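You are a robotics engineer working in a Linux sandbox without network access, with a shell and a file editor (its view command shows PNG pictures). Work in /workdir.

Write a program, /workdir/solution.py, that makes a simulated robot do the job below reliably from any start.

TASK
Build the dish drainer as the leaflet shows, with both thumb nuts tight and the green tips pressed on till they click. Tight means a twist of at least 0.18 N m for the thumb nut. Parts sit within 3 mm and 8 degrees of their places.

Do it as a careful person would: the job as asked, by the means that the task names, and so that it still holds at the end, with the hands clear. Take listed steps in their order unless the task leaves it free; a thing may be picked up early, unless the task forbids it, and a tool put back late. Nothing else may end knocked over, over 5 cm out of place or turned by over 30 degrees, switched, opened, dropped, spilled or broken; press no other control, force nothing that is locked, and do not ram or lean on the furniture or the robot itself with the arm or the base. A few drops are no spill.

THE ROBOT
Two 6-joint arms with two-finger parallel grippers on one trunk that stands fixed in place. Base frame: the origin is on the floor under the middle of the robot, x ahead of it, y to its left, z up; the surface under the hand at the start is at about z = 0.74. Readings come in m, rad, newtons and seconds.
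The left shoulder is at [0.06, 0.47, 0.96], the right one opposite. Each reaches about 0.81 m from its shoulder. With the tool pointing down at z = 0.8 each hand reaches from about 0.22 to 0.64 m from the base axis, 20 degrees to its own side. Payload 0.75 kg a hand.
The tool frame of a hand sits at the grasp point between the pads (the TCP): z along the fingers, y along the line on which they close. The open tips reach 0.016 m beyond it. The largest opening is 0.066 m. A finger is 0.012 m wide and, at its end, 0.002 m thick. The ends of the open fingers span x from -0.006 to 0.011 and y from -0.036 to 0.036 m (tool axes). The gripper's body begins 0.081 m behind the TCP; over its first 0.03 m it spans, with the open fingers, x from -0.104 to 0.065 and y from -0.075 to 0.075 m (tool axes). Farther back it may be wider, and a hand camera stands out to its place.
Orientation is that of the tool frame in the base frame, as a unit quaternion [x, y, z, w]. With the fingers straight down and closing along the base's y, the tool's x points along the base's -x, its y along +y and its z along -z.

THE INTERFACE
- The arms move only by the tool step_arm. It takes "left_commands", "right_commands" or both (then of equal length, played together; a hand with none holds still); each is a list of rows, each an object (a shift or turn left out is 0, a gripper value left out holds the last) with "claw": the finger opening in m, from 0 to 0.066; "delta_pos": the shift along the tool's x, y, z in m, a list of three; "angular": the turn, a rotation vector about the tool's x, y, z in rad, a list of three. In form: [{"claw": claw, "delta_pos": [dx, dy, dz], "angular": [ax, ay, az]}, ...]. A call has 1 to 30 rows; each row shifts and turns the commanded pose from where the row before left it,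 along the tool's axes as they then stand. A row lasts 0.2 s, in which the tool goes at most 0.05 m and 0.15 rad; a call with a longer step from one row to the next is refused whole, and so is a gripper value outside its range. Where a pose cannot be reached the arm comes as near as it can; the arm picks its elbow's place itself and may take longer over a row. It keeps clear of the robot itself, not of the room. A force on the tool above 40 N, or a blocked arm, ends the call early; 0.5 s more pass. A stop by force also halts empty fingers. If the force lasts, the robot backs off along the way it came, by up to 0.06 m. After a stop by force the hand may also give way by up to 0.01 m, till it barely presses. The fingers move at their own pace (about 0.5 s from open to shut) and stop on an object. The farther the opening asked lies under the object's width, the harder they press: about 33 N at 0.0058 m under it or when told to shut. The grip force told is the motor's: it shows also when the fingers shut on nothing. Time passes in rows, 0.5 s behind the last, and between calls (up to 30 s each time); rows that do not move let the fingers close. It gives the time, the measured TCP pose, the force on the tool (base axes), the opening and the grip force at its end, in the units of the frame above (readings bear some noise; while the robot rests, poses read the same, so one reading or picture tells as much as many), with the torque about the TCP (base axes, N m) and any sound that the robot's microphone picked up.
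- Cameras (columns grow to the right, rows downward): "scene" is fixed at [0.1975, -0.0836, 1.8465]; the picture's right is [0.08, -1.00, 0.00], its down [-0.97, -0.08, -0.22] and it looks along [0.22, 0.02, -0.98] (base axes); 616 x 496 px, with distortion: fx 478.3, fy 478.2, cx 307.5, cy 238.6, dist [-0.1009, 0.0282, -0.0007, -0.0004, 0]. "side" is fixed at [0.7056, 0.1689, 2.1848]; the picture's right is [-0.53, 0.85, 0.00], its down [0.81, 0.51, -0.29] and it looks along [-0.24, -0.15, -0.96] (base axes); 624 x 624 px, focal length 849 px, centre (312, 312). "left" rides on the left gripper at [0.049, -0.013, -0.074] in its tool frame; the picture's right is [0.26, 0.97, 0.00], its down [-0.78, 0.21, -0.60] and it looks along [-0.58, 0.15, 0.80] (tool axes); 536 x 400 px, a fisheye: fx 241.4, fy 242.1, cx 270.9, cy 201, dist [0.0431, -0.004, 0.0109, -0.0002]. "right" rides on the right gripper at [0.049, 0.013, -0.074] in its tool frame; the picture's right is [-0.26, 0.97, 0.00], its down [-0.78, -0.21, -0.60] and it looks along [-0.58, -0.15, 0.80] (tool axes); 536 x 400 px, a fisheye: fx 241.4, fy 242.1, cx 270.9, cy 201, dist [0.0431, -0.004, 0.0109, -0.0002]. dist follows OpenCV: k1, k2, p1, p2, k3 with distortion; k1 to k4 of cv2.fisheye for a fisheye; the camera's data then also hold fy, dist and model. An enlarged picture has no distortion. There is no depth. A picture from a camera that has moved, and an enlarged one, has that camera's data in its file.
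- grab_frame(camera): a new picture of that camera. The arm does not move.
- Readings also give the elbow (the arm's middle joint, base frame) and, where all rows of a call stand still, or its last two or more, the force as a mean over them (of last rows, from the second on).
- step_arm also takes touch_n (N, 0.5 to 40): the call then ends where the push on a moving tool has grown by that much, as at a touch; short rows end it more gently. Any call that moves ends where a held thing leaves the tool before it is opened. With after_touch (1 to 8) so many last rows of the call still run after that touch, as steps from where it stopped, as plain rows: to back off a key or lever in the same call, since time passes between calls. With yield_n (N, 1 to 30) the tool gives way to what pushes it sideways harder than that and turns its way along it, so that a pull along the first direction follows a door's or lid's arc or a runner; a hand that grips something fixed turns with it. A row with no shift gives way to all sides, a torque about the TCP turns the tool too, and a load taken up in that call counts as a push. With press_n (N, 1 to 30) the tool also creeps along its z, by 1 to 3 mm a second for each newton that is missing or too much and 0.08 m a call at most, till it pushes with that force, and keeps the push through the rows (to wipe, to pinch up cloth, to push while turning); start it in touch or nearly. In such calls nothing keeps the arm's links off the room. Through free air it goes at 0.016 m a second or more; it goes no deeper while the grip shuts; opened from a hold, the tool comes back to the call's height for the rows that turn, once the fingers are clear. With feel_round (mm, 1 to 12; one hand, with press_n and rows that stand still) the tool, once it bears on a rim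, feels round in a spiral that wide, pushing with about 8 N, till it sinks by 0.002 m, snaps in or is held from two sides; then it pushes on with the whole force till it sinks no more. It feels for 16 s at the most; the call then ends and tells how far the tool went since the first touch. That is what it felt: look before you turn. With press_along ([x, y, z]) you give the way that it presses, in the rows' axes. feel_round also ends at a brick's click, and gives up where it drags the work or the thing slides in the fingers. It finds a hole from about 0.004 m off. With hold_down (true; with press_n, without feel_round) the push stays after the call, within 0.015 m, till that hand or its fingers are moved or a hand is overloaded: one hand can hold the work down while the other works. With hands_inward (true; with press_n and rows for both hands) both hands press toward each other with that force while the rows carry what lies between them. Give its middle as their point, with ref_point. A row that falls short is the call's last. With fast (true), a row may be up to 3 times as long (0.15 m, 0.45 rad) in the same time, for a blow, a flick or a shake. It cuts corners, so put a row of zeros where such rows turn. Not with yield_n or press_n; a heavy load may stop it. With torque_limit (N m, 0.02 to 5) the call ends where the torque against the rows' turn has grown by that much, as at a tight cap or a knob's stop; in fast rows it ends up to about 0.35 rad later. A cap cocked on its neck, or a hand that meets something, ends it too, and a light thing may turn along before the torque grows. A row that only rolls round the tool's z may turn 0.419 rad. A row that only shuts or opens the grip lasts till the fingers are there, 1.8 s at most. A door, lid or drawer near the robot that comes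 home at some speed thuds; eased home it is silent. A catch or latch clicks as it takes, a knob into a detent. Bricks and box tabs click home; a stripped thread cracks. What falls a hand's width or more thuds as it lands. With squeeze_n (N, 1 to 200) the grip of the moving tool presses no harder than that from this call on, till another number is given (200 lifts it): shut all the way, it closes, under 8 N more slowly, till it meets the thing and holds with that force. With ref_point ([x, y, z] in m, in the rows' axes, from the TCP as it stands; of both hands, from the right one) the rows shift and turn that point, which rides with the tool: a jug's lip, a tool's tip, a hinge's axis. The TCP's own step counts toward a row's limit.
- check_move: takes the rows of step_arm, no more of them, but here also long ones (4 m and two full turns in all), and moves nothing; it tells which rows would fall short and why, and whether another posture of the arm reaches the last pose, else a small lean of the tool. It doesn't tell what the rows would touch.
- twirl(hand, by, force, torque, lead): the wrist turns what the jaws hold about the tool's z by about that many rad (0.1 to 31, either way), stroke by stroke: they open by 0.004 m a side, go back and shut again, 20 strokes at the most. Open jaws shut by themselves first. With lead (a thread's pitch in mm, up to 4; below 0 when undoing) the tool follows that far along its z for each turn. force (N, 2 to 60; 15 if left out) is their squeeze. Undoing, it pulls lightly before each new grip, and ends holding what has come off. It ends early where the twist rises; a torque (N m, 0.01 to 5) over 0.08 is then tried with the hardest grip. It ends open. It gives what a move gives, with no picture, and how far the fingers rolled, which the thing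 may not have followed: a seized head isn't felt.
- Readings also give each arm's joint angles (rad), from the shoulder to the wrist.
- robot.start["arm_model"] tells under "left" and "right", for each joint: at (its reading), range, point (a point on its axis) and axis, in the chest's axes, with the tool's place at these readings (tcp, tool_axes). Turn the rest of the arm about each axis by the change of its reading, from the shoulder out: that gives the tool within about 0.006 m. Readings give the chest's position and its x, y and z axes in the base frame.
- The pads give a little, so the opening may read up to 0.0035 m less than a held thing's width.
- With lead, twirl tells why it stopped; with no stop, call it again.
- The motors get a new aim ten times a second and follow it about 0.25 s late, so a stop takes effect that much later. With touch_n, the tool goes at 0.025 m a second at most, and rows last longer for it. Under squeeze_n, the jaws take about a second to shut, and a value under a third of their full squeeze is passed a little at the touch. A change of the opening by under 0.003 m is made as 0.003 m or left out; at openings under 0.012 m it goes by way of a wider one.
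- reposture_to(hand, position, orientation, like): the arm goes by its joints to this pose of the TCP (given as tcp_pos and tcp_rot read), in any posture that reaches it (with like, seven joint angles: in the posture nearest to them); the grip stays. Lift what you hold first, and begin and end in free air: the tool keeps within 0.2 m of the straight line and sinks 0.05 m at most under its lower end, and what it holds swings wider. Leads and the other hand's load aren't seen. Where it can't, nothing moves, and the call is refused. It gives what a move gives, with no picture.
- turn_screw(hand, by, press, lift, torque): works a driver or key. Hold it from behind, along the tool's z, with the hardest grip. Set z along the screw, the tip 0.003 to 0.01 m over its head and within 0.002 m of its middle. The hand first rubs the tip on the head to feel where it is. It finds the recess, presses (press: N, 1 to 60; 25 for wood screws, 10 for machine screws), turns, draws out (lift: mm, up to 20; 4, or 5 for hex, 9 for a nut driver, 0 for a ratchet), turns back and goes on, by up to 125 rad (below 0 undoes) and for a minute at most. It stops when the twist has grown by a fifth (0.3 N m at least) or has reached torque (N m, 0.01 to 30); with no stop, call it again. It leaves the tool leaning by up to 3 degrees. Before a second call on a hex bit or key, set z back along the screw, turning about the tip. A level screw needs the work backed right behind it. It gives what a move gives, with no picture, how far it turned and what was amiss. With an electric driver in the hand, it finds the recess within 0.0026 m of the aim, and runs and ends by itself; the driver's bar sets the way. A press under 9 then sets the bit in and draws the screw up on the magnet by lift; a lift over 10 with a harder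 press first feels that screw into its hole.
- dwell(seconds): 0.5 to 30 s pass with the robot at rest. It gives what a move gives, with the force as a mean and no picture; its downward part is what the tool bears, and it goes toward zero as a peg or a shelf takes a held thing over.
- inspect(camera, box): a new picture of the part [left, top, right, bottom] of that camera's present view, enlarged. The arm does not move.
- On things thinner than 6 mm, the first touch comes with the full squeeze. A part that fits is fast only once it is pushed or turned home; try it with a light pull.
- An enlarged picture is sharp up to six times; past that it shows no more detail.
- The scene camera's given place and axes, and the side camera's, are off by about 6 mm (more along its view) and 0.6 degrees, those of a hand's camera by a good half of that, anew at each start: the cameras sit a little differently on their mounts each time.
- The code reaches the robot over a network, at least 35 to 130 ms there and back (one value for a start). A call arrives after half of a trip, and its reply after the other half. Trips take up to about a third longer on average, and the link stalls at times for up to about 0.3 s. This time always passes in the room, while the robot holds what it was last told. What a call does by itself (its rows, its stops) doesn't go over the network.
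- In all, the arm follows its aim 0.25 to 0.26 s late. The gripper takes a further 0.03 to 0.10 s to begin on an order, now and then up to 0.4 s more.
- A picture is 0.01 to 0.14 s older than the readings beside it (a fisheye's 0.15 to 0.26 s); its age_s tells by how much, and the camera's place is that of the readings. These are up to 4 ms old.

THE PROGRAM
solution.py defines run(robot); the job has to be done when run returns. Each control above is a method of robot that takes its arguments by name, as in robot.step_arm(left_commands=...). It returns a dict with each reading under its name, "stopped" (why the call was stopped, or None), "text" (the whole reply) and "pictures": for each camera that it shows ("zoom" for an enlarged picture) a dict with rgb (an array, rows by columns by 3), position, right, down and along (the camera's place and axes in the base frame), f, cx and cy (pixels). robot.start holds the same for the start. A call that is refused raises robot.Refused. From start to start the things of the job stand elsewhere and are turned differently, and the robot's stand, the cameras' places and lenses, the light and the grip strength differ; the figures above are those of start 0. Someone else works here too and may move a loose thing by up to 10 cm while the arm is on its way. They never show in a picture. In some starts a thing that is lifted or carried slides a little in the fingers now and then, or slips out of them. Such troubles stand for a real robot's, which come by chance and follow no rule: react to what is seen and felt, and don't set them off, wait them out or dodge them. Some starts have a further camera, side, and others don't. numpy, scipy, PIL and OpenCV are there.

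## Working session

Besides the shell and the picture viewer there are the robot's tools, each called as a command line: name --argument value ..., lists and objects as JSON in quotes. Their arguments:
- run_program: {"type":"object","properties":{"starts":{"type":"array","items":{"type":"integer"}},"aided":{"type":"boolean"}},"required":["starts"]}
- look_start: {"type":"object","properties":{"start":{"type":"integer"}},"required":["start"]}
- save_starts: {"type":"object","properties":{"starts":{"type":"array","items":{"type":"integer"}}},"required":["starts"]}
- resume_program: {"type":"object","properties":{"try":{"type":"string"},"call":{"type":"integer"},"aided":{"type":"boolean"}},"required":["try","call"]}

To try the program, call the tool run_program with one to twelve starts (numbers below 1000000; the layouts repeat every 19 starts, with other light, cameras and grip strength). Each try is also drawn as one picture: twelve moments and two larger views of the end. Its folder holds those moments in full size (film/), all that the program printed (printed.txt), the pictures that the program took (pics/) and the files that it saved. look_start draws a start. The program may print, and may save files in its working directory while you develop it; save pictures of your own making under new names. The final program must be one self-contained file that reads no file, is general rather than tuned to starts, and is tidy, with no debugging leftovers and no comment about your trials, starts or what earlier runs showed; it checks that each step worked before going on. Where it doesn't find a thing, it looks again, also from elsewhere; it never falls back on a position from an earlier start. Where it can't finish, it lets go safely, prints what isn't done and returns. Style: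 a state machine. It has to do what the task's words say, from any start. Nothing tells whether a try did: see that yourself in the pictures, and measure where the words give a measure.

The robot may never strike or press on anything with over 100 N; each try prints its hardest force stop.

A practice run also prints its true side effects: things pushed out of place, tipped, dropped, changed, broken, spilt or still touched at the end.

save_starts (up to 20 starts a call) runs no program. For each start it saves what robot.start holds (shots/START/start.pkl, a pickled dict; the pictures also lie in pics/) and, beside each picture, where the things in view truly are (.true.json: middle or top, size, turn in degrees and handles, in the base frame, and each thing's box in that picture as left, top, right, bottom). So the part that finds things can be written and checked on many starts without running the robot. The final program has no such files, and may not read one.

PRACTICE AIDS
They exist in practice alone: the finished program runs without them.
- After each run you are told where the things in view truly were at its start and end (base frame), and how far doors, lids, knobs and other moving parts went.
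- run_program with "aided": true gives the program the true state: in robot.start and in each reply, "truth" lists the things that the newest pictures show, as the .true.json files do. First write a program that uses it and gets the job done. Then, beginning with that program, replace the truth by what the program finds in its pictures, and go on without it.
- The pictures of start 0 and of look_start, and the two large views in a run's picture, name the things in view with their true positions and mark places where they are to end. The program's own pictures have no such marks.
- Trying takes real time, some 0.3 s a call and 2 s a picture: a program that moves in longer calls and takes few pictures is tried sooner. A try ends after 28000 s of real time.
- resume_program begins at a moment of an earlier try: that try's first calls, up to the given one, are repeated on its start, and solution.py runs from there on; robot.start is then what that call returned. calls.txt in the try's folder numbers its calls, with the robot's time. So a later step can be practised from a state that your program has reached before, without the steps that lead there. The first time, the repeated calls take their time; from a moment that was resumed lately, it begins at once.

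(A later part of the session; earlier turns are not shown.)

```bash
cd /workdir; cat src/h_job.py
```

```text
# ---------------------------------------------------------------- the job

TABLE = .74
STROKE = 2.6        # half of the wrist's turn in one stroke on a nut
THREAD = 6.5 * MM   # how far a nut runs down its stud
PITCH = 1 * MM
SEARCHED = .14      # how far from its centre one search looks
PATIENCE = 7        # setbacks that one part may cause


class Job:
    """The state machine. Each state is a method that returns the next one."""

    def __init__(self, robot):
        self.robot, self.world = robot, World()
        self.arms = {side: Arm(robot, self.world, side) for side in ('left', 'right')}
        self.world.arms = list(self.arms.values())
        self.overview = robot.start['pictures']['scene']
        self.scene = self.world.add(Body('scene', None, None, camera_pose(self.overview)), spreads((6, 6, 9), .6))
        self.table, self.base, left, right = (
            self.world.add(Body(name, shape, None, mm(z=TABLE / MM)), np.zeros(6)) for name, shape in
            (('table', box((150, 900), (-800, 800), (-40, 0))), ('base', BASE), ('tray', TRAY), ('tray', TRAY)))
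        self.trays = {'left': left, 'right': right}
        self.parts = [self.world.add(part, spreads((1.5, 1.5, .2), (1, 1, 2)))
                      for part in make_parts(self.base, left, right)]
        self.part = self.errand = self.home = self.work = None
        self.setbacks = self.detours = self.strokes = 0

    def step(self, state):
        try:
            return state()
        except (Setback, self.robot.Refused, np.linalg.LinAlgError) as trouble:
            print(f'Setback in {state.__name__}: {trouble}')
            note('SETBACK', state.__name__, trouble)
            self.setbacks += 1
            if state in (self.give_up, self.finish):
                return self.finish if state == self.give_up else None
            return self.recover if self.setbacks <= PATIENCE else self.give_up

    # ---- seeing

    def see(self, arm, body, slacks=((),), need=.5, view=None, margin=.07):
        """Looks for a body in an enlarged picture of a hand's camera."""
        view = view or arm.look(at(body.pose(), body.shape.edges[:, :3]))
        return self.world.observe(view, body, slacks, need, margin)

    def see_board(self, arm, board, view=None):
        slacks = [()] + [(planar(*s),) for s in ((3, 1), (12, 4), (50, 12))]
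        return self.world.observe(view or arm.look(), board, slacks, riders=self.world.children(board))

    def see_base(self, arm, view=None):
        if not self.see_board(arm, self.base, view):
            raise Setback('the base is not to be seen')

    def see_resting(self, arm, part):
        return self.see(arm, part, [(), (planar(4, 4), pose(part.middle()))], .45)

    def see_held(self, arm, part, view=None, carried=False):
        """Finds how a part lies between the fingers. A touch swings it; on the way it may slide, mostly down."""
        grip = arm.pose() @ pose(PAD)
        slacks = [(spreads((s, .1, s), (.3, 1.5 * s * part.kind.swing, .3)), grip) for s in (.6, 3, 8)]
        if carried:
            self.world.loosen(part, spreads((0, 0, 2), 0), pose(grip[:3, 3]))
        return self.see(arm, part, slacks if carried else slacks[:1], .42, view, margin=.2)

    def see_holder(self, arm, part):
        """Finds how the part on which another one goes leans in its own seat."""
        holder = part.holder
        slacks = [(spreads(.2, (lean, lean, .5)), holder.pose() @ mm(z=9)) for lean in (.7, 3)]
        if holder is not self.base and not self.see(arm, holder, slacks, .42):
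            raise Setback(f'the {holder.name} is not to be seen')

    def free_spots(self, part, centre, step):
        """The points near a centre on which a part might have come to rest, and what bears it there."""
        ticks = np.arange(-SEARCHED, SEARCHED, step)
        spots = np.stack(np.meshgrid(centre[0] + ticks, centre[1] + ticks, [TABLE]), -1).reshape(-1, 3)
        supports = np.full(len(spots), self.table)
        for board in (self.base, *self.trays.values()):
            over = board.shape.distance(at(inv(board.pose()), spots + 10 * MM * UP)) < 0
            spots[over, 2], supports[over] = board.pose()[2, 3], board
        free = np.all([other.shape.distance(at(inv(other.pose()), spots + 10 * MM * UP)) > 4 * MM
                       for other in self.parts if other is not part], 0)
        return spots[free], supports[free]

    def try_sighting(self, view, part, T):
        """Fits a part near T. Returns the share of its whole outline that is seen, and the pose found."""
        camera, hulls = inv(view.camera.pose()), self.world.hiding([part], view.camera)
        root = np.kron(np.eye(2), camera[:3, :3]) * spreads((2, 2, 1), (1, 1, 4))
        about = at(camera @ T, part.shape.middle())
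        twist, _, share = fit_shape(view, part.shape, camera @ T, hulls, about, root @ root.T, self.world.rng)
        if share < .4:
            return 0, T
        T = twisted(camera @ T, twist, about)
        seen, whole = (Outline(view, part.shape, T, hiding).weight.sum() for hiding in (hulls, []))
        T = inv(camera) @ T
        filled = part.shape + Shape(skin=part.shape.middle()[None])
        room = self.world.clearance([(filled, T)], [part, self.table, self.base, *self.trays.values()])
        return share * seen / whole * (room > -3 * MM), T

    def sightings(self, view, part, centre, step=4 * MM):
        """Where a part may lie near a centre, judged by this view: supports and poses, the likeliest first."""
        spots, supports = self.free_spots(part, centre, step)
        camera, found = inv(view.camera.pose()), []
        twists = np.pad((spots - centre) @ camera[:3, :3].T, ((0, 0), (0, 3)))
        for poses in part.kind.resting_poses(step):
            scores = np.array([Outline(view, part.shape, camera @ pose(centre) @ T, []).rate(
                twists, np.zeros(3), view.focal[0] / 200, clear=.08) for T in poses])
            for _ in range(30):
                way, k = np.unravel_index(scores.argmax(), scores.shape)
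                scores[:, norm(spots - spots[k]) < 9 * MM] = 0
                found.append((*self.try_sighting(view, part, pose(spots[k]) @ poses[way]), supports[k]))
        while found:
            share, T, support = max(found, key=lambda sighting: sighting[0])
            if share < .45:
                return
            note('sighting', share, (T[:3, 3] / MM).round(), T[:3, 2])
            yield support, T
            found = [other for other in found if norm(at(other[1] - T, part.shape.middle())) > 8 * MM]

    # ---- moving

    def park(self, arm):
        arm.travel(pose((.31, .45 * arm.sign, 1.03), DOWN))

    def hand(self, side):
        """This arm, with the other one out of its way."""
        for arm in self.arms.values():
            if arm.side != side and arm.pose()[1, 3] * arm.sign < .3:
                self.park(arm)
        return self.arms[side]

    def pick(self, errand):
        """Takes the part up from where it rests, or from the other hand. Returns the state that goes on with it."""
        part, arm, grasp = self.part, errand.arm, errand.grasp
        note('errand', errand.place.state.__name__, errand.place.parent.name, errand.T[:3, 3] / MM, errand.T[:3, 2])
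        note('grasp', arm.side, grasp.tool[:3, 3] / MM, np.arccos(-grasp.tool[2, 2]) / DEG, grasp.width / MM)
        arm.claw = min(grasp.width + 14 * MM, .066)
        top = at(part.pose(), part.shape.skin)[:, 2].max() - (part.pose() @ grasp.tool)[2, 3]
        arm.travel(above(part.pose() @ grasp.tool, top + .03))
        if not self.see_resting(arm, part):
            raise Setback(f'the {part.name} is not where it was')
        T, giver = part.pose() @ grasp.tool, part.parent
        arm.slide(above(T, top + .021), .005)
        arm.slide(T, .006)
        note('at', twist_between(T, arm.pose(), arm.pose()[:3, 3]) * [1e3, 1e3, 1e3, 57, 57, 57])
        if arm.pose()[2, 3] > T[2, 3] + 5 * MM:
            raise Setback(f'the fingers did not get round the {part.name}')
        if giver not in self.world.arms:
            part.origin = giver, part.T
        self.grip(arm, part, grasp.width)
        self.errand = errand
        if errand.place.choices is part.kind.fitting:
            part.seat = errand.T
        if giver in self.world.arms:
            giver.set_claw(.026)
            giver.slide(pose(unit(giver.pose()[:3, 2] * [-1, -1, 0]) * .07) @ giver.pose(), .01)
            self.park(giver)
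        else:
            arm.lift(.035)
        swing = part.kind.swing
        self.world.loosen(part, spreads((.7, 1.5, .7), (swing, swing, 2)), arm.pose() @ pose(PAD))
        if not self.see_held(arm, part, carried=True):
            raise Setback(f'the {part.name} is not between the fingers')
        note('held', twist_between(inv(grasp.tool), part.T, PAD) * [1e3, 1e3, 1e3, 57, 57, 57], arm.width / MM, arm.grip)
        return errand.place.state

    def seat(self):
        part, kind = self.part, self.part.kind
        state = self.start_nut if kind is NUTS else self.lean_in if any(kind.lean) else self.lower_in
        return Place(part.holder, part.seat, [self.arms[part.side]], kind.fitting, state)

    def relays(self):
        """The places at which the part may be taken anew, the handiest first."""
        part, kind = self.part, self.part.kind
        arms = sorted(self.arms.values(), key=lambda arm: arm.side == part.side)
        if kind is DIVIDERS:
            yield Place(self.table, mm(310, 10, 100), arms[:1], BY_THE_PLATE, self.hand_over)
        shared = min((mm(u, -40) for u in range(-100, 100, 5)), key=lambda T: abs((self.base.pose() @ T)[1, 3]))
        spots = [(self.base, shared)] + [(board, mm(x, y)) for board in (self.base, *self.trays.values())
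                                         for x in (55, -55) for y in (-50, 60)]
        for rest in kind.rests[:2]:
            for (board, spot), yaw in itertools.product(spots, [0] if rest is UPRIGHT else range(0, 360, 45)):
                T = spot @ pose(R=Rz(yaw * DEG)) @ kind.resting(rest)
                if self.world.clearance([(part.shape, board.pose() @ T)], [part, board, *arms]) > 6 * MM:
                    yield Place(board, T, arms, kind.moving, self.set_down)

    def grip(self, arm, part, width):
        arm.set_claw(0)
        if abs(arm.width - width + 1.5 * MM) > 2.5 * MM:
            note('width', arm.width / MM)
            raise Setback(f'the fingers missed the {part.name}')
        self.world.attach(part, arm)
        arm.heard = ''

    def release(self, arm, part, parent, T, spread):
        """Lets a part go at T on a parent, in two steps so that it cannot tip, and lifts the hand clear of it."""
        arm.relax()
        self.world.put(part, parent, T, spread)
        for more in (4 * MM, 13 * MM):
            arm.set_claw(min(arm.width + more, .066))
        arm.lift(at(part.pose(), part.shape.skin)[:, 2].max() + .03 - arm.pose()[2, 3])

    def sight(self, mouth, aside):
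        """Measures where the foot of a held part is and, in the same picture if it is held aside, its seat."""
        arm, part = mouth.arm, mouth.part
        foot = part.shape.skin[part.shape.skin[:, 2] < 25 * MM]
        view = arm.look(np.vstack([at(mouth.entry(), foot), at(part.pose(), foot)]))
        if aside:
            self.see(arm, self.base, [(planar(.5, .1),)], .7, view)
        self.see_held(arm, part, view, carried=aside)

    def work_pose(self):
        """The pose of the base, clear of the trays, at which both nuts lie within an upright hand's reach."""
        start = self.base.pose()
        border = BASE.edges[norm(BASE.edges[:, :2] / [.17, .11]) > .99, :3]
        border = border[np.abs(border[:, :2] / [.17, .11]).max(1) > .95]

        def room(T):
            return min((np.abs(at(inv(tray.pose()) @ T, border)[:, :2]) - [.115, .135]).max(1).min()
                       for tray in self.trays.values())

        def beyond(T, side, place, reach):
            return max(norm((at(T, np.r_[place, 0] * MM) - self.arms[side].shoulder)[:2]) - reach, 0)

        def cost(T):
            shift = twist_between(start, T, start[:3, 3])
            return (10 * sum(beyond(T, side, hole, .558) for side, hole in POST_HOLES.items())
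                    + 2 * beyond(T, 'left', HOOP_PLACES[0], .56) + np.abs(shift) @ [1, .3, 0, 0, 0, .05])

        poses = [pose((x, start[1, 3] + y, start[2, 3]), Rz(yaw * DEG)) for x in np.arange(.35, .46, .01)
                 for y in np.arange(-.05, .051, .005) for yaw in range(-104, -80, 2)]
        now = room(start) - 2 * MM
        return next((T for T in sorted(poses, key=cost)
                     if all(room(blend(start, T, s)) > min(now + .01 * s, .015) for s in (1, .75, .5, .25))), start)

    def base_goal(self):
        """The base is drawn near for the work, and goes back before the pegs fill the holes it is held by."""
        return self.home if self.part.kind is PEGS else self.work

    # ---- states: getting ready

    def survey(self):
        """Finds the base and the trays from above, then lets each hand's camera learn its arm's errors."""
        view, anywhere = View(self.overview, self.scene), spreads((60, 60, .3), (.02, .02, 7))
        self.world.put(self.base, None, mm(450, 0, 765, Rz(-np.pi / 2)), anywhere)
        for side, tray in self.trays.items():
            self.world.put(tray, None, mm(450, 320 * self.arms[side].sign, 760, Rz(-np.pi / 2)), anywhere)
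        self.world.observe(view, self.base, need=.3)
        for tray in self.trays.values():
            tray.T[1, 3] += self.base.T[1, 3]
            self.world.observe(view, tray, need=.3, riders=self.world.children(tray))
        self.world.loosen(self.base, planar(4, .5))
        for arm in self.arms.values():
            arm.sync()
        for side, tray in self.trays.items():
            arm, seen = self.hand(side), 0
            for x, y, distance, tilt, yaw in ((20, 60, 200, 25, -30), (0, 100, 170, 0, 50),
                                              (0, 80, 170, 15, -80), (0, 30, 150, 35, -45)):
                R = facing(tilt, yaw * arm.sign)
                T = pose(self.base.T[:3, 3] + np.array([x, y * arm.sign, 0]) * MM - R[:, 2] * distance * MM, R)
                arm.travel(arm.raised(T, 0))
                seen += self.see_board(arm, self.base)
            arm.travel(arm.raised(arm.viewpoint(tray.T[:3, 3], .32, facing(-5, 0)), 0))
            if seen < 3 or not self.see_board(arm, tray):
                raise Setback(f'the {side} hand does not find the base and its tray')
        self.home, self.work = self.base.pose(), self.work_pose()
        return self.choose

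    def choose(self):
        """Takes the next step of the leaflet."""
        part = next((part for part in self.parts if not part.fitted), None)
        if part is not self.part:
            self.part, self.setbacks, self.detours, self.strokes = part, 0, 0, 0
        if part is None:
            return self.finish
        off = twist_between(self.base.pose(), self.base_goal(), self.base.T[:3, 3]) * [1, 1, 0, 0, 0, .15]
< truncated lines 277-318 >
...     T = self.base.pose()
            self.world.put(self.base, None, pose((*T[:2, 3], goal[2, 3]), Rz(yaw_of(T))),
                           spreads((4, 4, .3), (.02, .02, 2)))
            arm.set_claw(.0635, squeeze_n=200)
        arm.lift(.04)
        self.see_base(arm)
        note('base', twist_between(goal, self.base.pose(), goal[:3, 3]) * [1e3, 1e3, 1e3, 57, 57, 57])
        return self.choose

    # ---- states: bringing a part

    def fetch(self):
        """Takes the part to fit it or, if that cannot be done from where it is, to bring it to where it can."""
        errand, self.detours = first_errand(self.part, self.seat(), list(self.relays())), self.detours + 1
        if errand is None or self.detours > 12:
            raise Setback(f'no hand has a way to bring the {self.part.name} to its place')
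        self.hand(errand.arm.side)
        return self.pick(errand)

    def set_down(self):
        """Sets a part down, to be taken anew."""
        part, arm, support, spot = self.part, self.errand.arm, self.errand.place.parent, self.errand.T
        arm.travel(above(support.pose() @ spot, .02) @ inv(part.T))
        view = arm.look()
        self.see_board(arm, support, view)
        self.see_held(arm, part, view, carried=True)
        arm.slide(above(support.pose() @ spot, -.002) @ inv(part.T), .003)
        note('set', twist_between(spot, inv(support.pose()) @ part.pose(), spot[:3, 3]) * [1e3, 1e3, 1e3, 57, 57, 57])
        self.release(arm, part, support, spot, spreads((2, 2, .2), (.2, .2, 3)))
        return self.fetch

    def hand_over(self):
        """Holds out a part that cannot stand, and takes it with the hand that fits it."""
        part, giver = self.part, self.errand.arm
        giver.travel(self.table.pose() @ self.errand.T @ inv(part.T))
        self.see_held(giver, part, carried=True)
        errand = plan_errand(self.arms[part.side], part, part, self.seat())
        if errand is None:
            raise Setback(f'the {part.side} hand has no way to take the {part.name}')
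        return self.pick(errand)

    # ---- states: fitting a part

    def lean_in(self):
        """Leans a part, dips its low edge into the hole, draws it to the wall and sets it upright."""
        arm, part, lean = self.part.parent, self.part, self.part.kind.lean
        mouth = Mouth.roomiest(arm, part, (0, 5, 0, *lean), (-4, 14, 18))
        arm.travel(mouth.tool(-4, 14, 18))
        self.see_base(arm)
        for attempt in range(6):
            self.sight(mouth, aside=True)
            x = self.world.rng.normal(-.6, .15 * min(attempt + 2 * self.setbacks, 4))
            short, wall = (x - .12 * lean[0], -2), (x + .4, .3, -2.2, *lean)
            arm.slide(mouth.tool(*short, 7, *lean), .005)
            self.sight(mouth, aside=False)
            note('hover', mouth.offset())
            mouth.push((*short, 7, *lean), (4, (*short, -1.2, *lean), (0, 0, 0)),
                       (2, (*short, -1.4, *lean), (0, 0, -1.5)))
            note('down', mouth.offset())
            mouth.push((*short, -1.4, *lean), (5, wall, (0, 2.5, -1.5)), (1, wall, (0, 2.5, -1.5)))
            note('drag', mouth.offset())
            mouth.push(wall, (14, (0, 0, -3.5, 0, 0), (0, 1, -3)), (4, (0, 0, -7, 0, 0), (0, 0, -3)))
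            self.sight(mouth, aside=False)
            note('right', mouth.offset(), attempt)
            if mouth.offset()[2] < -4:
                return self.push_home
            arm.relax()
            arm.slide(above(arm.pose(), .012), .004)
            arm.slide(mouth.tool(-4, 14, 18), .007)
        raise Setback(f'the {part.name} did not find its hole')

    def approach(self):
        """Brings the held part beside its seat, and measures both."""
        arm, part = self.part.parent, self.part
        mouth = Mouth.roomiest(arm, part, (0, 23, 17))
        arm.travel(mouth.tool(0, 23, 17))
        self.see_base(arm)
        self.see_holder(arm, part)
        self.see_held(arm, part, carried=True)
        return arm, part, mouth

    def lower_in(self):
        """Lowers a part into its seat, until all of its foot has passed the mouth."""
        arm, part, mouth = self.approach()
        hover, *stages = CORNER_FIRST if part.kind is DIVIDERS else STRAIGHT
        for attempt in range(4):
            mouth.scatter[:2] = self.world.rng.normal(size=2) * .2 * min(attempt + 2 * self.setbacks, 5)
            arm.slide(mouth.tool(*hover), .005)
            self.see_held(arm, part)
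            note('hover', mouth.offset(), twist_between(mouth.entry(), part.pose(), UP)[3:] / DEG)
            mouth.push(hover, *stages)
            seen = self.see_held(arm, part, carried=True)
            note('down', mouth.offset(), twist_between(mouth.entry(), part.pose(), UP)[3:] / DEG, attempt)
            if seen and mouth.sunk() > 2 and part.misfit()[1] < 7 * DEG:
                return self.push_home
            arm.slide(above(arm.pose(), .012), .004)
        raise Setback(f'the {part.name} did not find its seat')

    def push_home(self):
        """Pushes a part down in short steps, harder where it sticks, until it sits or, if a tip, clicks."""
        arm, part = self.part.parent, self.part
        mouth, force, depth, held = Mouth(arm, part), 3, part.kind.depth, part.T
        while force < (32 if part.kind is TIPS else 16) and mouth.offset()[2] > -depth - 4:
            before = mouth.offset()[2]
            step = max(9, before + depth - 12)
            mouth.push((0, 0, before, 0, 0), (int(step / 2.2), (0, 0, max(before - step, -depth), 0, 0), (0, 0, -force)))
            part.snapped = 'snap' in arm.heard
            self.see_held(arm, part)
            note('home', force, mouth.offset(), arm.force)
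            stuck, left = mouth.offset()[2] > before - 1, depth - mouth.sunk()
            if part.snapped if part.kind is TIPS else left < (min(1 + .4 * force, 4) if stuck else 1):
                return self.let_go
            if mouth.sunk() < 1 or norm(twist_between(held, part.T, PAD)[3:]) * part.kind.swing > 13 * DEG:
                break
            force += 4 * stuck
        raise Setback(f'the {part.name} does not go home')

    def start_nut(self):
        """Sets a nut on its stud, with the wrist wound back for the first stroke."""
        arm, nut, mouth = self.approach()
        arm.slide(mouth.tool(0, 0, 12))
        nut.seat = nut.seat @ pose(R=Rz(arm.q[5] + STROKE))
        arm.roll(-STROKE, .4)
        for attempt in range(4):
            x, y = self.world.rng.normal(size=2) * .5 * attempt
            arm.slide(mouth.tool(x, y, 6), .005)
            self.see_held(arm, nut)
            mouth.push((x, y, 6, 0, 0), (8, (x, y, -5, 0, 0), (0, 0, -1)))
            note('on', mouth.offset(), attempt)
            if mouth.offset()[2] < -1.2:
                self.strokes = 0
                return self.turn_nut
        raise Setback('the thumb nut did not find its stud')

    def turn_nut(self):
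        """One stroke on a nut. Where the twist rises, it is tightened slowly."""
        arm, nut = self.part.parent, self.part
        stopped = arm.roll(STROKE, .3 if self.thread_left() > 2.5 * MM else .12, torque_limit=.14)
        self.strokes += 1
        note('stroke', self.thread_left() / MM, (nut.pose() - nut.goal())[:3, 3] / MM, arm.q[5], arm.width / MM, bool(stopped))
        if stopped and arm.roll(min(arm.q[5] + 1, 2.95), .035, torque_limit=.28):
            note('tight', (nut.pose() - nut.goal())[:3, 3] / MM, arm.q[5], arm.width / MM)
            arm.slide(above(arm.pose(), -(3 + min(3 * self.setbacks, 9)) * MM), .002)
            note('pressed', (nut.pose() - nut.goal())[:3, 3] / MM, arm.force)
            return self.let_go
        arm.relax()
        self.leave_on_stud(nut)
        if self.strokes > 14:
            raise Setback('the thumb nut does not get tight')
        return self.regrip_nut

    def thread_left(self):
        return max(THREAD - self.strokes * PITCH * STROKE / np.pi, 0)

    def leave_on_stud(self, nut):
        self.world.put(nut, nut.holder, above(nut.seat, self.thread_left()), spreads((2, 2, 1), 1))

    def regrip_nut(self):
        """Winds the open hand back, and takes the nut anew."""
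        arm, nut = self.arms[self.part.side], self.part

        def grasp():
            T = pose(nut.pose()[:3, 3] + 11 * MM * UP, Rz(yaw_of(arm.pose())) @ Rx(np.pi))
            return T @ pose(-PAD * [.6, 1, 1])

        arm.set_claw(.046)
        if not arm.synced or norm((grasp() - arm.pose())[:3, 3]) > 15 * MM:
            arm.travel(above(grasp(), .035))
        arm.roll(-STROKE, .4)
        if not self.see(arm, nut, [(), (spreads(3, 1),)], .45):
            raise Setback('the thumb nut is not to be seen on its stud')
        note('regrip', nut.T[:3, 3] / MM, twist_between(grasp(), arm.pose(), grasp()[:3, 3])[:3] / MM)
        arm.slide(grasp(), .003)
        self.grip(arm, nut, NUTS.fitting[0].width)
        arm.relax(press=3)
        return self.turn_nut

    def let_go(self):
        part = self.part
        self.release(part.parent, part, part.holder, part.seat, spreads((.6, .6, 2), 1))
        return self.check

    def check(self):
        """Sees that the part sits in its place."""
        arm, part = self.arms[self.part.side], self.part
        self.see_base(arm)
        if not self.see(arm, part, [(), (spreads((1, 1, 4), (5, 5, 2)),)], .45, margin=.12):
            raise Setback(f'the {part.name} is not to be seen in its place')
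        note('seated', twist_between(part.seat, part.T, part.seat[:3, 3]) * [1e3, 1e3, 1e3, 57, 57, 57])
        shift, lean = part.misfit()
        shifted, leant = shift > (4.5 if part.kind is NUTS else 2.8) * MM, lean > (2 if part.kind is HOOPS else 6) * DEG
        if (shifted or leant) and not part.snapped:
            raise Setback(f'the {part.name} is {shift / MM:.1f} mm and {lean / DEG:.0f} degrees off its place')
        part.fitted = True
        return self.choose

    # ---- states: after a setback

    def recover(self):
        """Backs both hands off, and goes on from where the part is now."""
        part = self.part
        if part and part.parent in self.world.arms:
            arm = part.parent
            if part.kind is NUTS and part.misfit()[0] < 9 * MM:
                self.leave_on_stud(part)
            elif arm.width < 1.2 * MM:
                self.world.attach(part, self.table)
        for arm in self.arms.values():
            arm.relax()
            if arm.claw == 0 and not self.world.children(arm):
                arm.set_claw(min(max(arm.width + 14 * MM, .03), .066))
            if arm.pose()[2, 3] < .96:
                arm.lift(.04)
        if part is None:
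            for arm in self.arms.values():
                self.park(arm)
            self.overview = self.robot.grab_frame(camera='scene')['pictures']['scene']
            return self.survey
        if part.parent not in self.world.arms:
            return self.search
        self.world.loosen(part, spreads((2, 0, 2), (0, 6 * part.kind.swing, 0)), part.parent.pose() @ pose(PAD))
        if not self.see_held(part.parent, part, carried=True):
            raise Setback(f'the {part.name} is not to be seen between the fingers')
        return self.errand.place.state

    def search(self):
        """Looks for the part where it was last and where it came from, then over the whole table."""
        part, last = self.part, self.part.middle()
        for parent, T in (part.parent, part.T), part.origin:
            self.world.put(part, parent, T, spreads(1.5, 1.5))
            if self.see(self.view_from_above(part.middle(), 0), part, [(), (spreads(3, 4),)], .55):
                if parent is part.holder and (part.snapped or part.kind is NUTS):
                    return self.check if part.snapped else self.regrip_nut
                return self.choose
        places = [np.array([x, y, .76]) for x in (.33, .55) for y in np.linspace(-.5, .5, 5)]
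        places.sort(key=lambda place: norm(place - last))
        for place, yaw in [(last, 0), (last, 45)] + [(place, 0) for place in places]:
            if self.spot(self.view_from_above(place, yaw), np.r_[place[:2], .76]):
                return self.choose
        self.setbacks = PATIENCE
        raise Setback(f'the {part.name} is nowhere to be seen')

    def view_from_above(self, place, yaw):
        """Brings the nearer hand's camera over a place, and measures the boards about it."""
        side = self.part.side if abs(place[1]) < .1 else 'left' if place[1] > 0 else 'right'
        arm, centre = self.hand(side), np.r_[place[:2], .76]
        arm.claw = .066
        arm.travel(arm.raised(arm.viewpoint(centre, .3, facing(-5, -yaw * arm.sign)), 0))
        view = arm.look()
        for board in (self.base, *self.trays.values()):
            if norm(board.middle() - centre) < .25:
                self.see_board(arm, board, view)
        return arm

    def spot(self, arm, centre):
        """Takes a close look at the likeliest sightings of the part. Tells whether one was right."""
        part = self.part
        parent, before = part.parent, part.T
        view = arm.look(centre + disc(SEARCHED, 0), margin=1.1)
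        for support, T in itertools.islice(self.sightings(view, part, centre), 3):
            self.world.put(part, support, inv(support.pose()) @ T, spreads((3, 3, 1.5), (1, 1, 5)),
                           pose(at(T, part.shape.middle())))
            if self.see(arm, part, need=.62):
                return True
        self.world.put(part, parent, before, spreads(2, 2))
        return False

    # ---- states: the end

    def give_up(self):
        """Sets down what a hand still holds, on the freest spot nearby."""
        for arm in self.arms.values():
            for part in self.world.children(arm):
                T = pose(UP * (TABLE + .03 - at(part.pose(), part.shape.skin)[:, 2].min())) @ arm.pose()
                spots = [pose((x, y, 0)) @ T for x in np.arange(-.16, .05, .02) for y in np.arange(-.2, .21, .02)]
                spots = [P for P in spots if P[0, 3] > .27 and strain(arm, P) < np.inf]
                arm.travel(max(spots, default=T, key=lambda P: self.world.clearance(
                    [(part.shape, above(P, .015) @ part.T), (arm.shape, above(P, .015))], [arm, part])))
                arm.slide(above(arm.pose(), -.032), .004)
                self.release(arm, part, self.table, inv(self.table.T) @ part.pose(), spreads(5, 5))
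        return self.finish

    def finish(self):
        """Takes the hands clear."""
        for arm in self.arms.values():
            if arm.claw == 0:
                arm.set_claw(.066)
            self.park(arm)


def run(robot):
    job = Job(robot)
    state = job.survey
    while state:
        state = job.step(state)
    missing = [part.name for part in job.parts if not part.fitted]
    print('Not fitted: ' + ', '.join(missing) if missing else 'The dish drainer is built.')


def note(*words):
    pass
```

```bash
cd /workdir; sed -n 272,322p src/h_job.py; cat src/g_kinds.py
```

```text
        if part is not self.part:
            self.part, self.setbacks, self.detours, self.strokes = part, 0, 0, 0
        if part is None:
            return self.finish
        off = twist_between(self.base.pose(), self.base_goal(), self.base.T[:3, 3]) * [1, 1, 0, 0, 0, .15]
        holes_free = not any(other.fitted and other.kind is PEGS for other in self.parts)
        return self.shift_base if holes_free and self.detours < 3 and norm(off) > 14 * MM else self.fetch

    def shift_base(self):
        """Takes the base by two of its peg holes and slides it over the table."""
        arm, self.detours = self.hand('right'), self.detours + 1
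        grasp = mm(*np.mean(PEG_HOLES[::2], 0), -5, facing(0, 180)) @ mm(-2.5, 0, -16.3)
        arm.claw = .0635
        for attempt in range(5):
            arm.travel(above(self.base.pose() @ grasp, .04), margin=6 * MM if attempt else 12 * MM)
            self.see_base(arm)
            T = self.base.pose() @ grasp
            if norm((T - arm.pose())[:2, 3]) > 12 * MM:
                continue
            arm.slide(above(T, .009), .008)
            arm.settle(above(T, .009), at(T, PAD), 1.2 * MM, 3)
            arm.slide(above(T, -.002), .003)
            note('pins', twist_between(T, arm.pose(), T[:3, 3])[:3] / MM, arm.force)
            if arm.pose()[2, 3] < T[2, 3] + 2 * MM:
                return self.drag_base
            arm.lift(.03)
        raise Setback('the fingers did not get into the holes of the base')

    def drag_base(self):
        arm, goal = self.arms['right'], self.base_goal()
        arm.set_claw(0, squeeze_n=20)
        start, end = arm.pose(), goal @ inv(self.base.pose()) @ arm.pose()
        self.world.attach(self.base, arm)
        try:
            end[2, 3], scale = start[2, 3], np.array([1, 1, 0, 0, 0, .15])
            way = twist_between(start, end, start[:3, 3]) * scale
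            for _ in range(30):
                left = twist_between(arm.pose(), end, start[:3, 3]) * scale @ unit(way)
                path = arm.path([blend(start, end, np.clip(1 - (left - .015) / norm(way), 0, 1))])
                note('left', left / MM, arm.force, arm.width, (arm.aim - arm.q) * 1e3)
                if left < 5 * MM or path is None:
                    break
                aim = arm.q + np.clip(arm.aim + .8 * (path[0] - arm.q) - arm.q, -.12, .12)
                arm.send([(arm.aim + aim) / 2, aim])
            arm.relax()
        finally:
            T = self.base.pose()
            self.world.put(self.base, None, pose((*T[:2, 3], goal[2, 3]), Rz(yaw_of(T))),
                           spreads((4, 4, .3), (.02, .02, 2)))
            arm.set_claw(.0635, squeeze_n=200)
        arm.lift(.04)
# ---------------------------------------------------------------- how each kind of part is handled

def above(T, height):
    return pose(UP * height) @ T


def facing(tilt, yaw):
    """The tool pointing down, leant forward by the tilt and then turned by the yaw (degrees)."""
    return Rz(yaw * DEG) @ Ry(-tilt * DEG) @ DOWN


ROUND, SQUARE, ALONG, ACROSS = range(0, 360, 15), (0, 90, 180, 270), (0, 180), (90, 270)
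UPRIGHT, ON_SIDE, ON_FACE = np.eye(3), Ry(np.pi / 2), Rz(np.pi / 2) @ Rx(np.pi / 2)
FINGERTIP = np.array([2.5, 0, 14.5]) * MM

Grasp = collections.namedtuple('Grasp', 'cost tool width')
Errand = collections.namedtuple('Errand', 'arm grasp place T')


def grasps(width, grips, yaws, tilts, pad=PAD):
    """Ways to hold a part (mm, degrees), each with the tool's pose in the part's frame."""
    return [Grasp(tilt / 20 + k / 4, mm(*grip, facing(tilt, yaw)) @ pose(-pad), width * MM)
            for k, grip in enumerate(grips) for yaw in yaws for tilt in tilts]


class Kind:
    """A kind of part: the turns that leave it the same, how it can rest, how it is held and how it goes in."""

    def __init__(self, name, shape, yaws, rests, fitting, moving, depth, lean=(0, 0)):
        self.name, self.shape, self.rests, self.depth, self.lean = name, shape, rests, depth, lean
        self.fitting, self.moving = fitting, fitting + moving
        self.swing = np.ptp(shape.skin, axis=0).max() / (80 * MM)
        self.turns = [pose(R=Rz(yaw * DEG)) for yaw in yaws]

    def resting(self, R):
        """The pose in which a part that is turned by R rests on the origin."""
        shape = self.shape.moved(pose(R=R))
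        return pose(-np.r_[shape.middle()[:2], shape.skin[:, 2].min()], R)

    def resting_poses(self, step):
        """For each way in which a part can rest, its poses on the origin, turned by about a step each."""
        for R in self.rests:
            T = self.resting(R)
            period = 2 * np.pi / (len(self.turns) if abs(R[2, 2]) > .9 else 1)
            yaws = np.arange(0, period, 2.5 * step / np.ptp(at(T, self.shape.skin)[:, :2], axis=0).max())
            yield [pose(R=Rz(yaw)) @ T for yaw in yaws]


MILD, STEEP = range(0, 41, 5), (45, 55, 65, 75, 90)
POSTS = Kind('post', POST, SQUARE, [UPRIGHT, ON_SIDE],
             grasps(14, [(0, 0, z) for z in (70, 85, 100, 115)], SQUARE, MILD),
             grasps(14, [(0, 0, z) for z in (100, 85, 115, 70)], SQUARE, STEEP, FINGERTIP), 18, (5, 10))
RAILS = Kind('rail', RAIL, ALONG, [UPRIGHT], grasps(24, [(x, 0, 6) for x in (30, -30, 45, -45)], ALONG, MILD), [], 21)
NUTS = Kind('thumb nut', NUT, ROUND, [UPRIGHT, ON_SIDE],
            grasps(28, [(0, 0, 11)], ROUND, [0], PAD * [.4, 1, 1]), grasps(28, [(0, 0, 9)], ROUND, STEEP), 9)
CUPS = Kind('cup', CUP, ALONG, [UPRIGHT, ON_SIDE, ON_FACE], grasps(55.8, [(0, 0, 68)], ALONG, MILD),
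            grasps(55.8, [(0, 0, 68)], ALONG, STEEP) + grasps(3, [(36.5, 0, 72)], ACROSS, [45]), 18, (2, 4))
DIVIDERS = Kind('divider', DIVIDER, ALONG, [Ry(87.3 * DEG), ON_FACE],
                grasps(12, [(0, 0, 93)], ACROSS, (30, 45, 55)) + grasps(36, [(0, 0, 92)], ALONG, (45, 55), FINGERTIP),
                grasps(36, [(0, 0, 92)], ALONG, (75, 90), FINGERTIP) + grasps(12, [(0, 0, 92)], ACROSS, (75, 90)), 74)
HOOPS = Kind('hoop', HOOP, ALONG, [Ry(88.6 * DEG)],
             grasps(12, [(0, 0, 88)], ACROSS, MILD) + grasps(8, [(0, 45, 60), (0, -45, 60)], ALONG, (45, 55), FINGERTIP),
             grasps(8, [(0, 45, 60), (0, -45, 60)], ALONG, (75, 90), FINGERTIP), 18, (0, 10))
PEGS = Kind('peg', PEG, ROUND, [UPRIGHT, ON_SIDE], grasps(14, [(0, 0, z) for z in (55, 70, 85)], ROUND, MILD[::2]),
            grasps(14, [(0, 0, z) for z in (80, 65)], ROUND, STEEP, FINGERTIP), 18, (0, 11))
TIPS = Kind('tip', TIP, ROUND, [UPRIGHT, ON_SIDE], grasps(21, [(0, 0, 8)], ROUND, MILD, PAD * [.6, 1, 1]),
            grasps(21, [(0, 0, 9)], ROUND, STEEP), 12)
BY_THE_PLATE = grasps(4, [(0, 0, 52)], ACROSS, [62])


class Part(Body):
    """A part with its seat in the frame of what holds it there, and the hand that puts it in."""

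    def __init__(self, kind, parent, T, holder, seat, side):
        super().__init__(kind.name, kind.shape, parent, T)
        self.kind, self.holder, self.seat, self.side, self.fitted = kind, holder, seat, side, False
        self.origin, self.snapped = (parent, T), False

    def outline(self):
        """What lies deep between the fingers is in their shadow, and does not count."""
        if isinstance(self.parent, Arm):
            x, _, z = at(self.T, self.shape.edges[:, :3]).T
            return self.shape.showing((z > -5 * MM) | (x > 25 * MM))
        return self.shape

    def goal(self):
        return self.holder.pose() @ self.seat

    def misfit(self):
        """How far the part's middle is from its place, and by what angle its axis is off."""
        error = inv(self.goal()) @ self.pose()
        return norm(at(error, self.shape.middle()) - self.shape.middle()), np.arccos(min(error[2, 2], 1))


def make_parts(base, left, right):
    """All parts in the leaflet's order, each at its usual place on its tray."""
    turned, middle = Rz(np.pi / 2), np.mean(list(POST_HOLES.values()), 0)
    posts = [Part(POSTS, right, mm(29.6, y, -15), base, mm(*hole, -18), side)
             for y, (side, hole) in zip((40, 100), POST_HOLES.items())]
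    rail = Part(RAILS, right, mm(89.5, 0, 8, turned), base, mm(*middle, 107), 'right')
    nuts = [Part(NUTS, right, mm(31, y), post, mm(z=137), side) for y, post, side in zip((-100, -35), posts, POST_HOLES)]
    cup = Part(CUPS, left, mm(-55, 80), base, mm(*POCKET, -18), 'right')
    divider = Part(DIVIDERS, left, mm(59.5, 79.5, -15, turned), cup, mm(z=6), 'right')
    hoops = [Part(HOOPS, left, mm(86 - 44 * k, -60, -15), base, mm(*place, -18), 'left')
             for k, place in enumerate(HOOP_PLACES)]
    pegs = [Part(PEGS, right, mm(-85.4, 91 - 62 * k, -15), base, mm(*hole, -18), 'right')
            for k, hole in enumerate(PEG_HOLES)]
    tips = [Part(TIPS, right, mm(-28.5, 69 - 58 * k), peg, mm(z=100), 'right') for k, peg in enumerate(pegs)]
    return [*posts, rail, *nuts, cup, divider, *hoops, *pegs, *tips]


class Place(Body):
    """Somewhere to bring a part: the hands that may, their grasps, and the state that puts it there."""

    def __init__(self, support, T, arms, choices, state):
        super().__init__('place', None, support, T)
        self.arms, self.choices, self.state = arms, choices, state


def strain(arm, T):
    """How awkward a tool pose is for an arm: infinite where it cannot work."""
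    q = arm.reading_for(T, np.array([0, 0, 1.5, 0, 1.2, 0]))
    stretch = norm(T[:3, 3] + .015 * UP - T[:3, 2] * HAND - arm.shoulder)
    if q is None or not .25 < stretch < .596:
        return np.inf
    return (max(stretch - .56, 0) / .022) ** 2 + .25 * q[5] ** 2 + .1 * q[3] ** 2 + 3 * max(.5 - q[4], 0)


def plan_errand(arm, part, start, goal):
    """The best way, if there is one, in which a hand takes a part from a start to a place."""
    hands = {width: make_hand(min(width + 10 * MM, .066)) for width in {grasp.width for grasp in goal.choices}}
    A, B, known, options = start.pose(), goal.pose(), {}, []

    def effort(grasp, T):
        tool = T @ grasp.tool
        key = grasp.width, *tool[:3].round(4).flat
        if key not in known:
            clear = at(tool, hands[grasp.width].skin)[:, 2].min() > at(T, part.shape.skin)[:, 2].min() - MM
            known[key] = strain(arm, tool) if clear else np.inf
        return known[key]

    def room(grasp, T, support):
        return arm.world.clearance([(hands[grasp.width], T @ grasp.tool)], [*arm.world.arms, part, support])

    for grasp in goal.choices:
        cost = grasp.cost + effort(grasp, A)
        if cost < np.inf:
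            options += [(cost + effort(grasp, B @ turn), grasp, turn) for turn in part.kind.turns]
    least, best = np.inf, None
    for cost, grasp, turn in sorted(options, key=lambda option: option[0])[:150]:
        if cost >= least:
            break
        gaps = room(grasp, A, start.parent), room(grasp, B @ turn, goal.parent)
        cost += max(8 - min(gaps) / MM, 0) / 2
        if min(gaps) > 0 and cost < least:
            least, best = cost, Errand(arm, grasp, goal, goal.T @ turn)
    return best


def first_errand(part, seat, relays):
    """The first errand on the shortest way that leads a part to its seat, by way of up to two relays."""
    @functools.lru_cache(None)
    def errand(start, stops):
        goals = (relay for relay in relays if errand(relay, stops - 1)) if stops else [seat]
        return next(filter(None, (plan_errand(arm, part, start, goal) for goal in goals for arm in goal.arms)), None)

    return next(filter(None, (errand(part, stops) for stops in range(3))), None)


# Ways into a seat: the step to hover at, then the stages of Mouth.push.
STRAIGHT = (0, 0, 7, 0, 0), (9, (0, 0, -6, 0, 0), (0, 0, 0))
CORNER_FIRST = ((3, 0, 13, -11, 0), (6, (3, 0, .5, -11, 0), (0, 0, 0)), (5, (-2.5, 0, .5, -11, 0), (0, 0, 0)),
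                (12, (-2, 0, -4, 0, 0), (0, 0, 0)), (4, (-1.5, 0, -12, 0, 0), (0, 0, 0)))


class Mouth:
    """Moves a held part about the place where it enters its seat.

    Steps are (x, y, z) in mm and leans toward x and y in degrees. x points away from the
    shoulder, y to one side along the line on which the fingers usually close, z up.
    """

    def __init__(self, arm, part, side=1):
        self.arm, self.part, self.side, self.scatter = arm, part, side, np.zeros(3)

    @classmethod
    def roomiest(cls, arm, part, *steps):
        """The side from which these steps keep the widest gap."""
        return max((cls(arm, part, side) for side in (1, -1)),
                   key=lambda mouth: min(.012, *(mouth.room(*step) for step in steps)))

    def entry(self):
        return above(self.part.goal(), self.part.kind.depth * MM)

    def axes(self):
        entry, kind = self.entry(), self.part.kind
        tool = kind.fitting[0].tool if len(kind.turns) == 2 else inv(self.part.T)
        y = unit((entry @ tool)[:3, 1] * [1, 1, 0])
        x = np.cross(y, UP)
        return np.array([x * np.sign(x @ (entry[:3, 3] - self.arm.shoulder)), y * self.side, UP])

    def tool(self, x=0, y=0, z=0, lean_x=0, lean_y=0):
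        axes, entry = self.axes(), self.entry()
        twist = np.r_[(self.scatter + [x, y, z]) @ axes * MM, np.cross(UP, [lean_x, lean_y, 0] @ axes) * DEG]
        return twisted(entry, twist, entry[:3, 3]) @ inv(self.part.T)

    def offset(self):
        return self.axes() @ (self.part.pose() - self.entry())[:3, 3] / MM

    def sunk(self):
        """How far the highest point of the part's foot lies below the mouth."""
        foot = self.part.shape.skin[self.part.shape.skin[:, 2] < .1 * MM]
        return -at(inv(self.entry()) @ self.part.pose(), foot)[:, 2].max() / MM

    def room(self, *step):
        """The gap that hand and part keep at a step; none if the hand cannot get there."""
        T = self.tool(*step)
        if self.arm.reading_for(T) is None:
            return -1
        movers = [(self.arm.shape, T), (self.part.shape, T @ self.part.T)]
        return self.arm.world.clearance(movers, [self.arm, self.part, self.part.holder])

    def push(self, start, *stages):
        """Goes from a step through stages, each a count of rows, a step and the force to bear with by then."""
        here, steps = np.r_[start, 0, 0, 0], []
        for count, step, force in stages:
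            steps += list(np.linspace(here, np.r_[step, force], count + 1)[1:])
            here = steps[-1]
        path, self.arm.target = self.arm.path([self.tool(*step[:5]) for step in steps]), self.arm.q
        if path is None:
            raise Setback(f'the seat of the {self.part.name} lies beyond the hand')
        return self.arm.follow(path, [(step[5:] @ self.axes(), self.entry()[:3, 3]) for step in steps])
```

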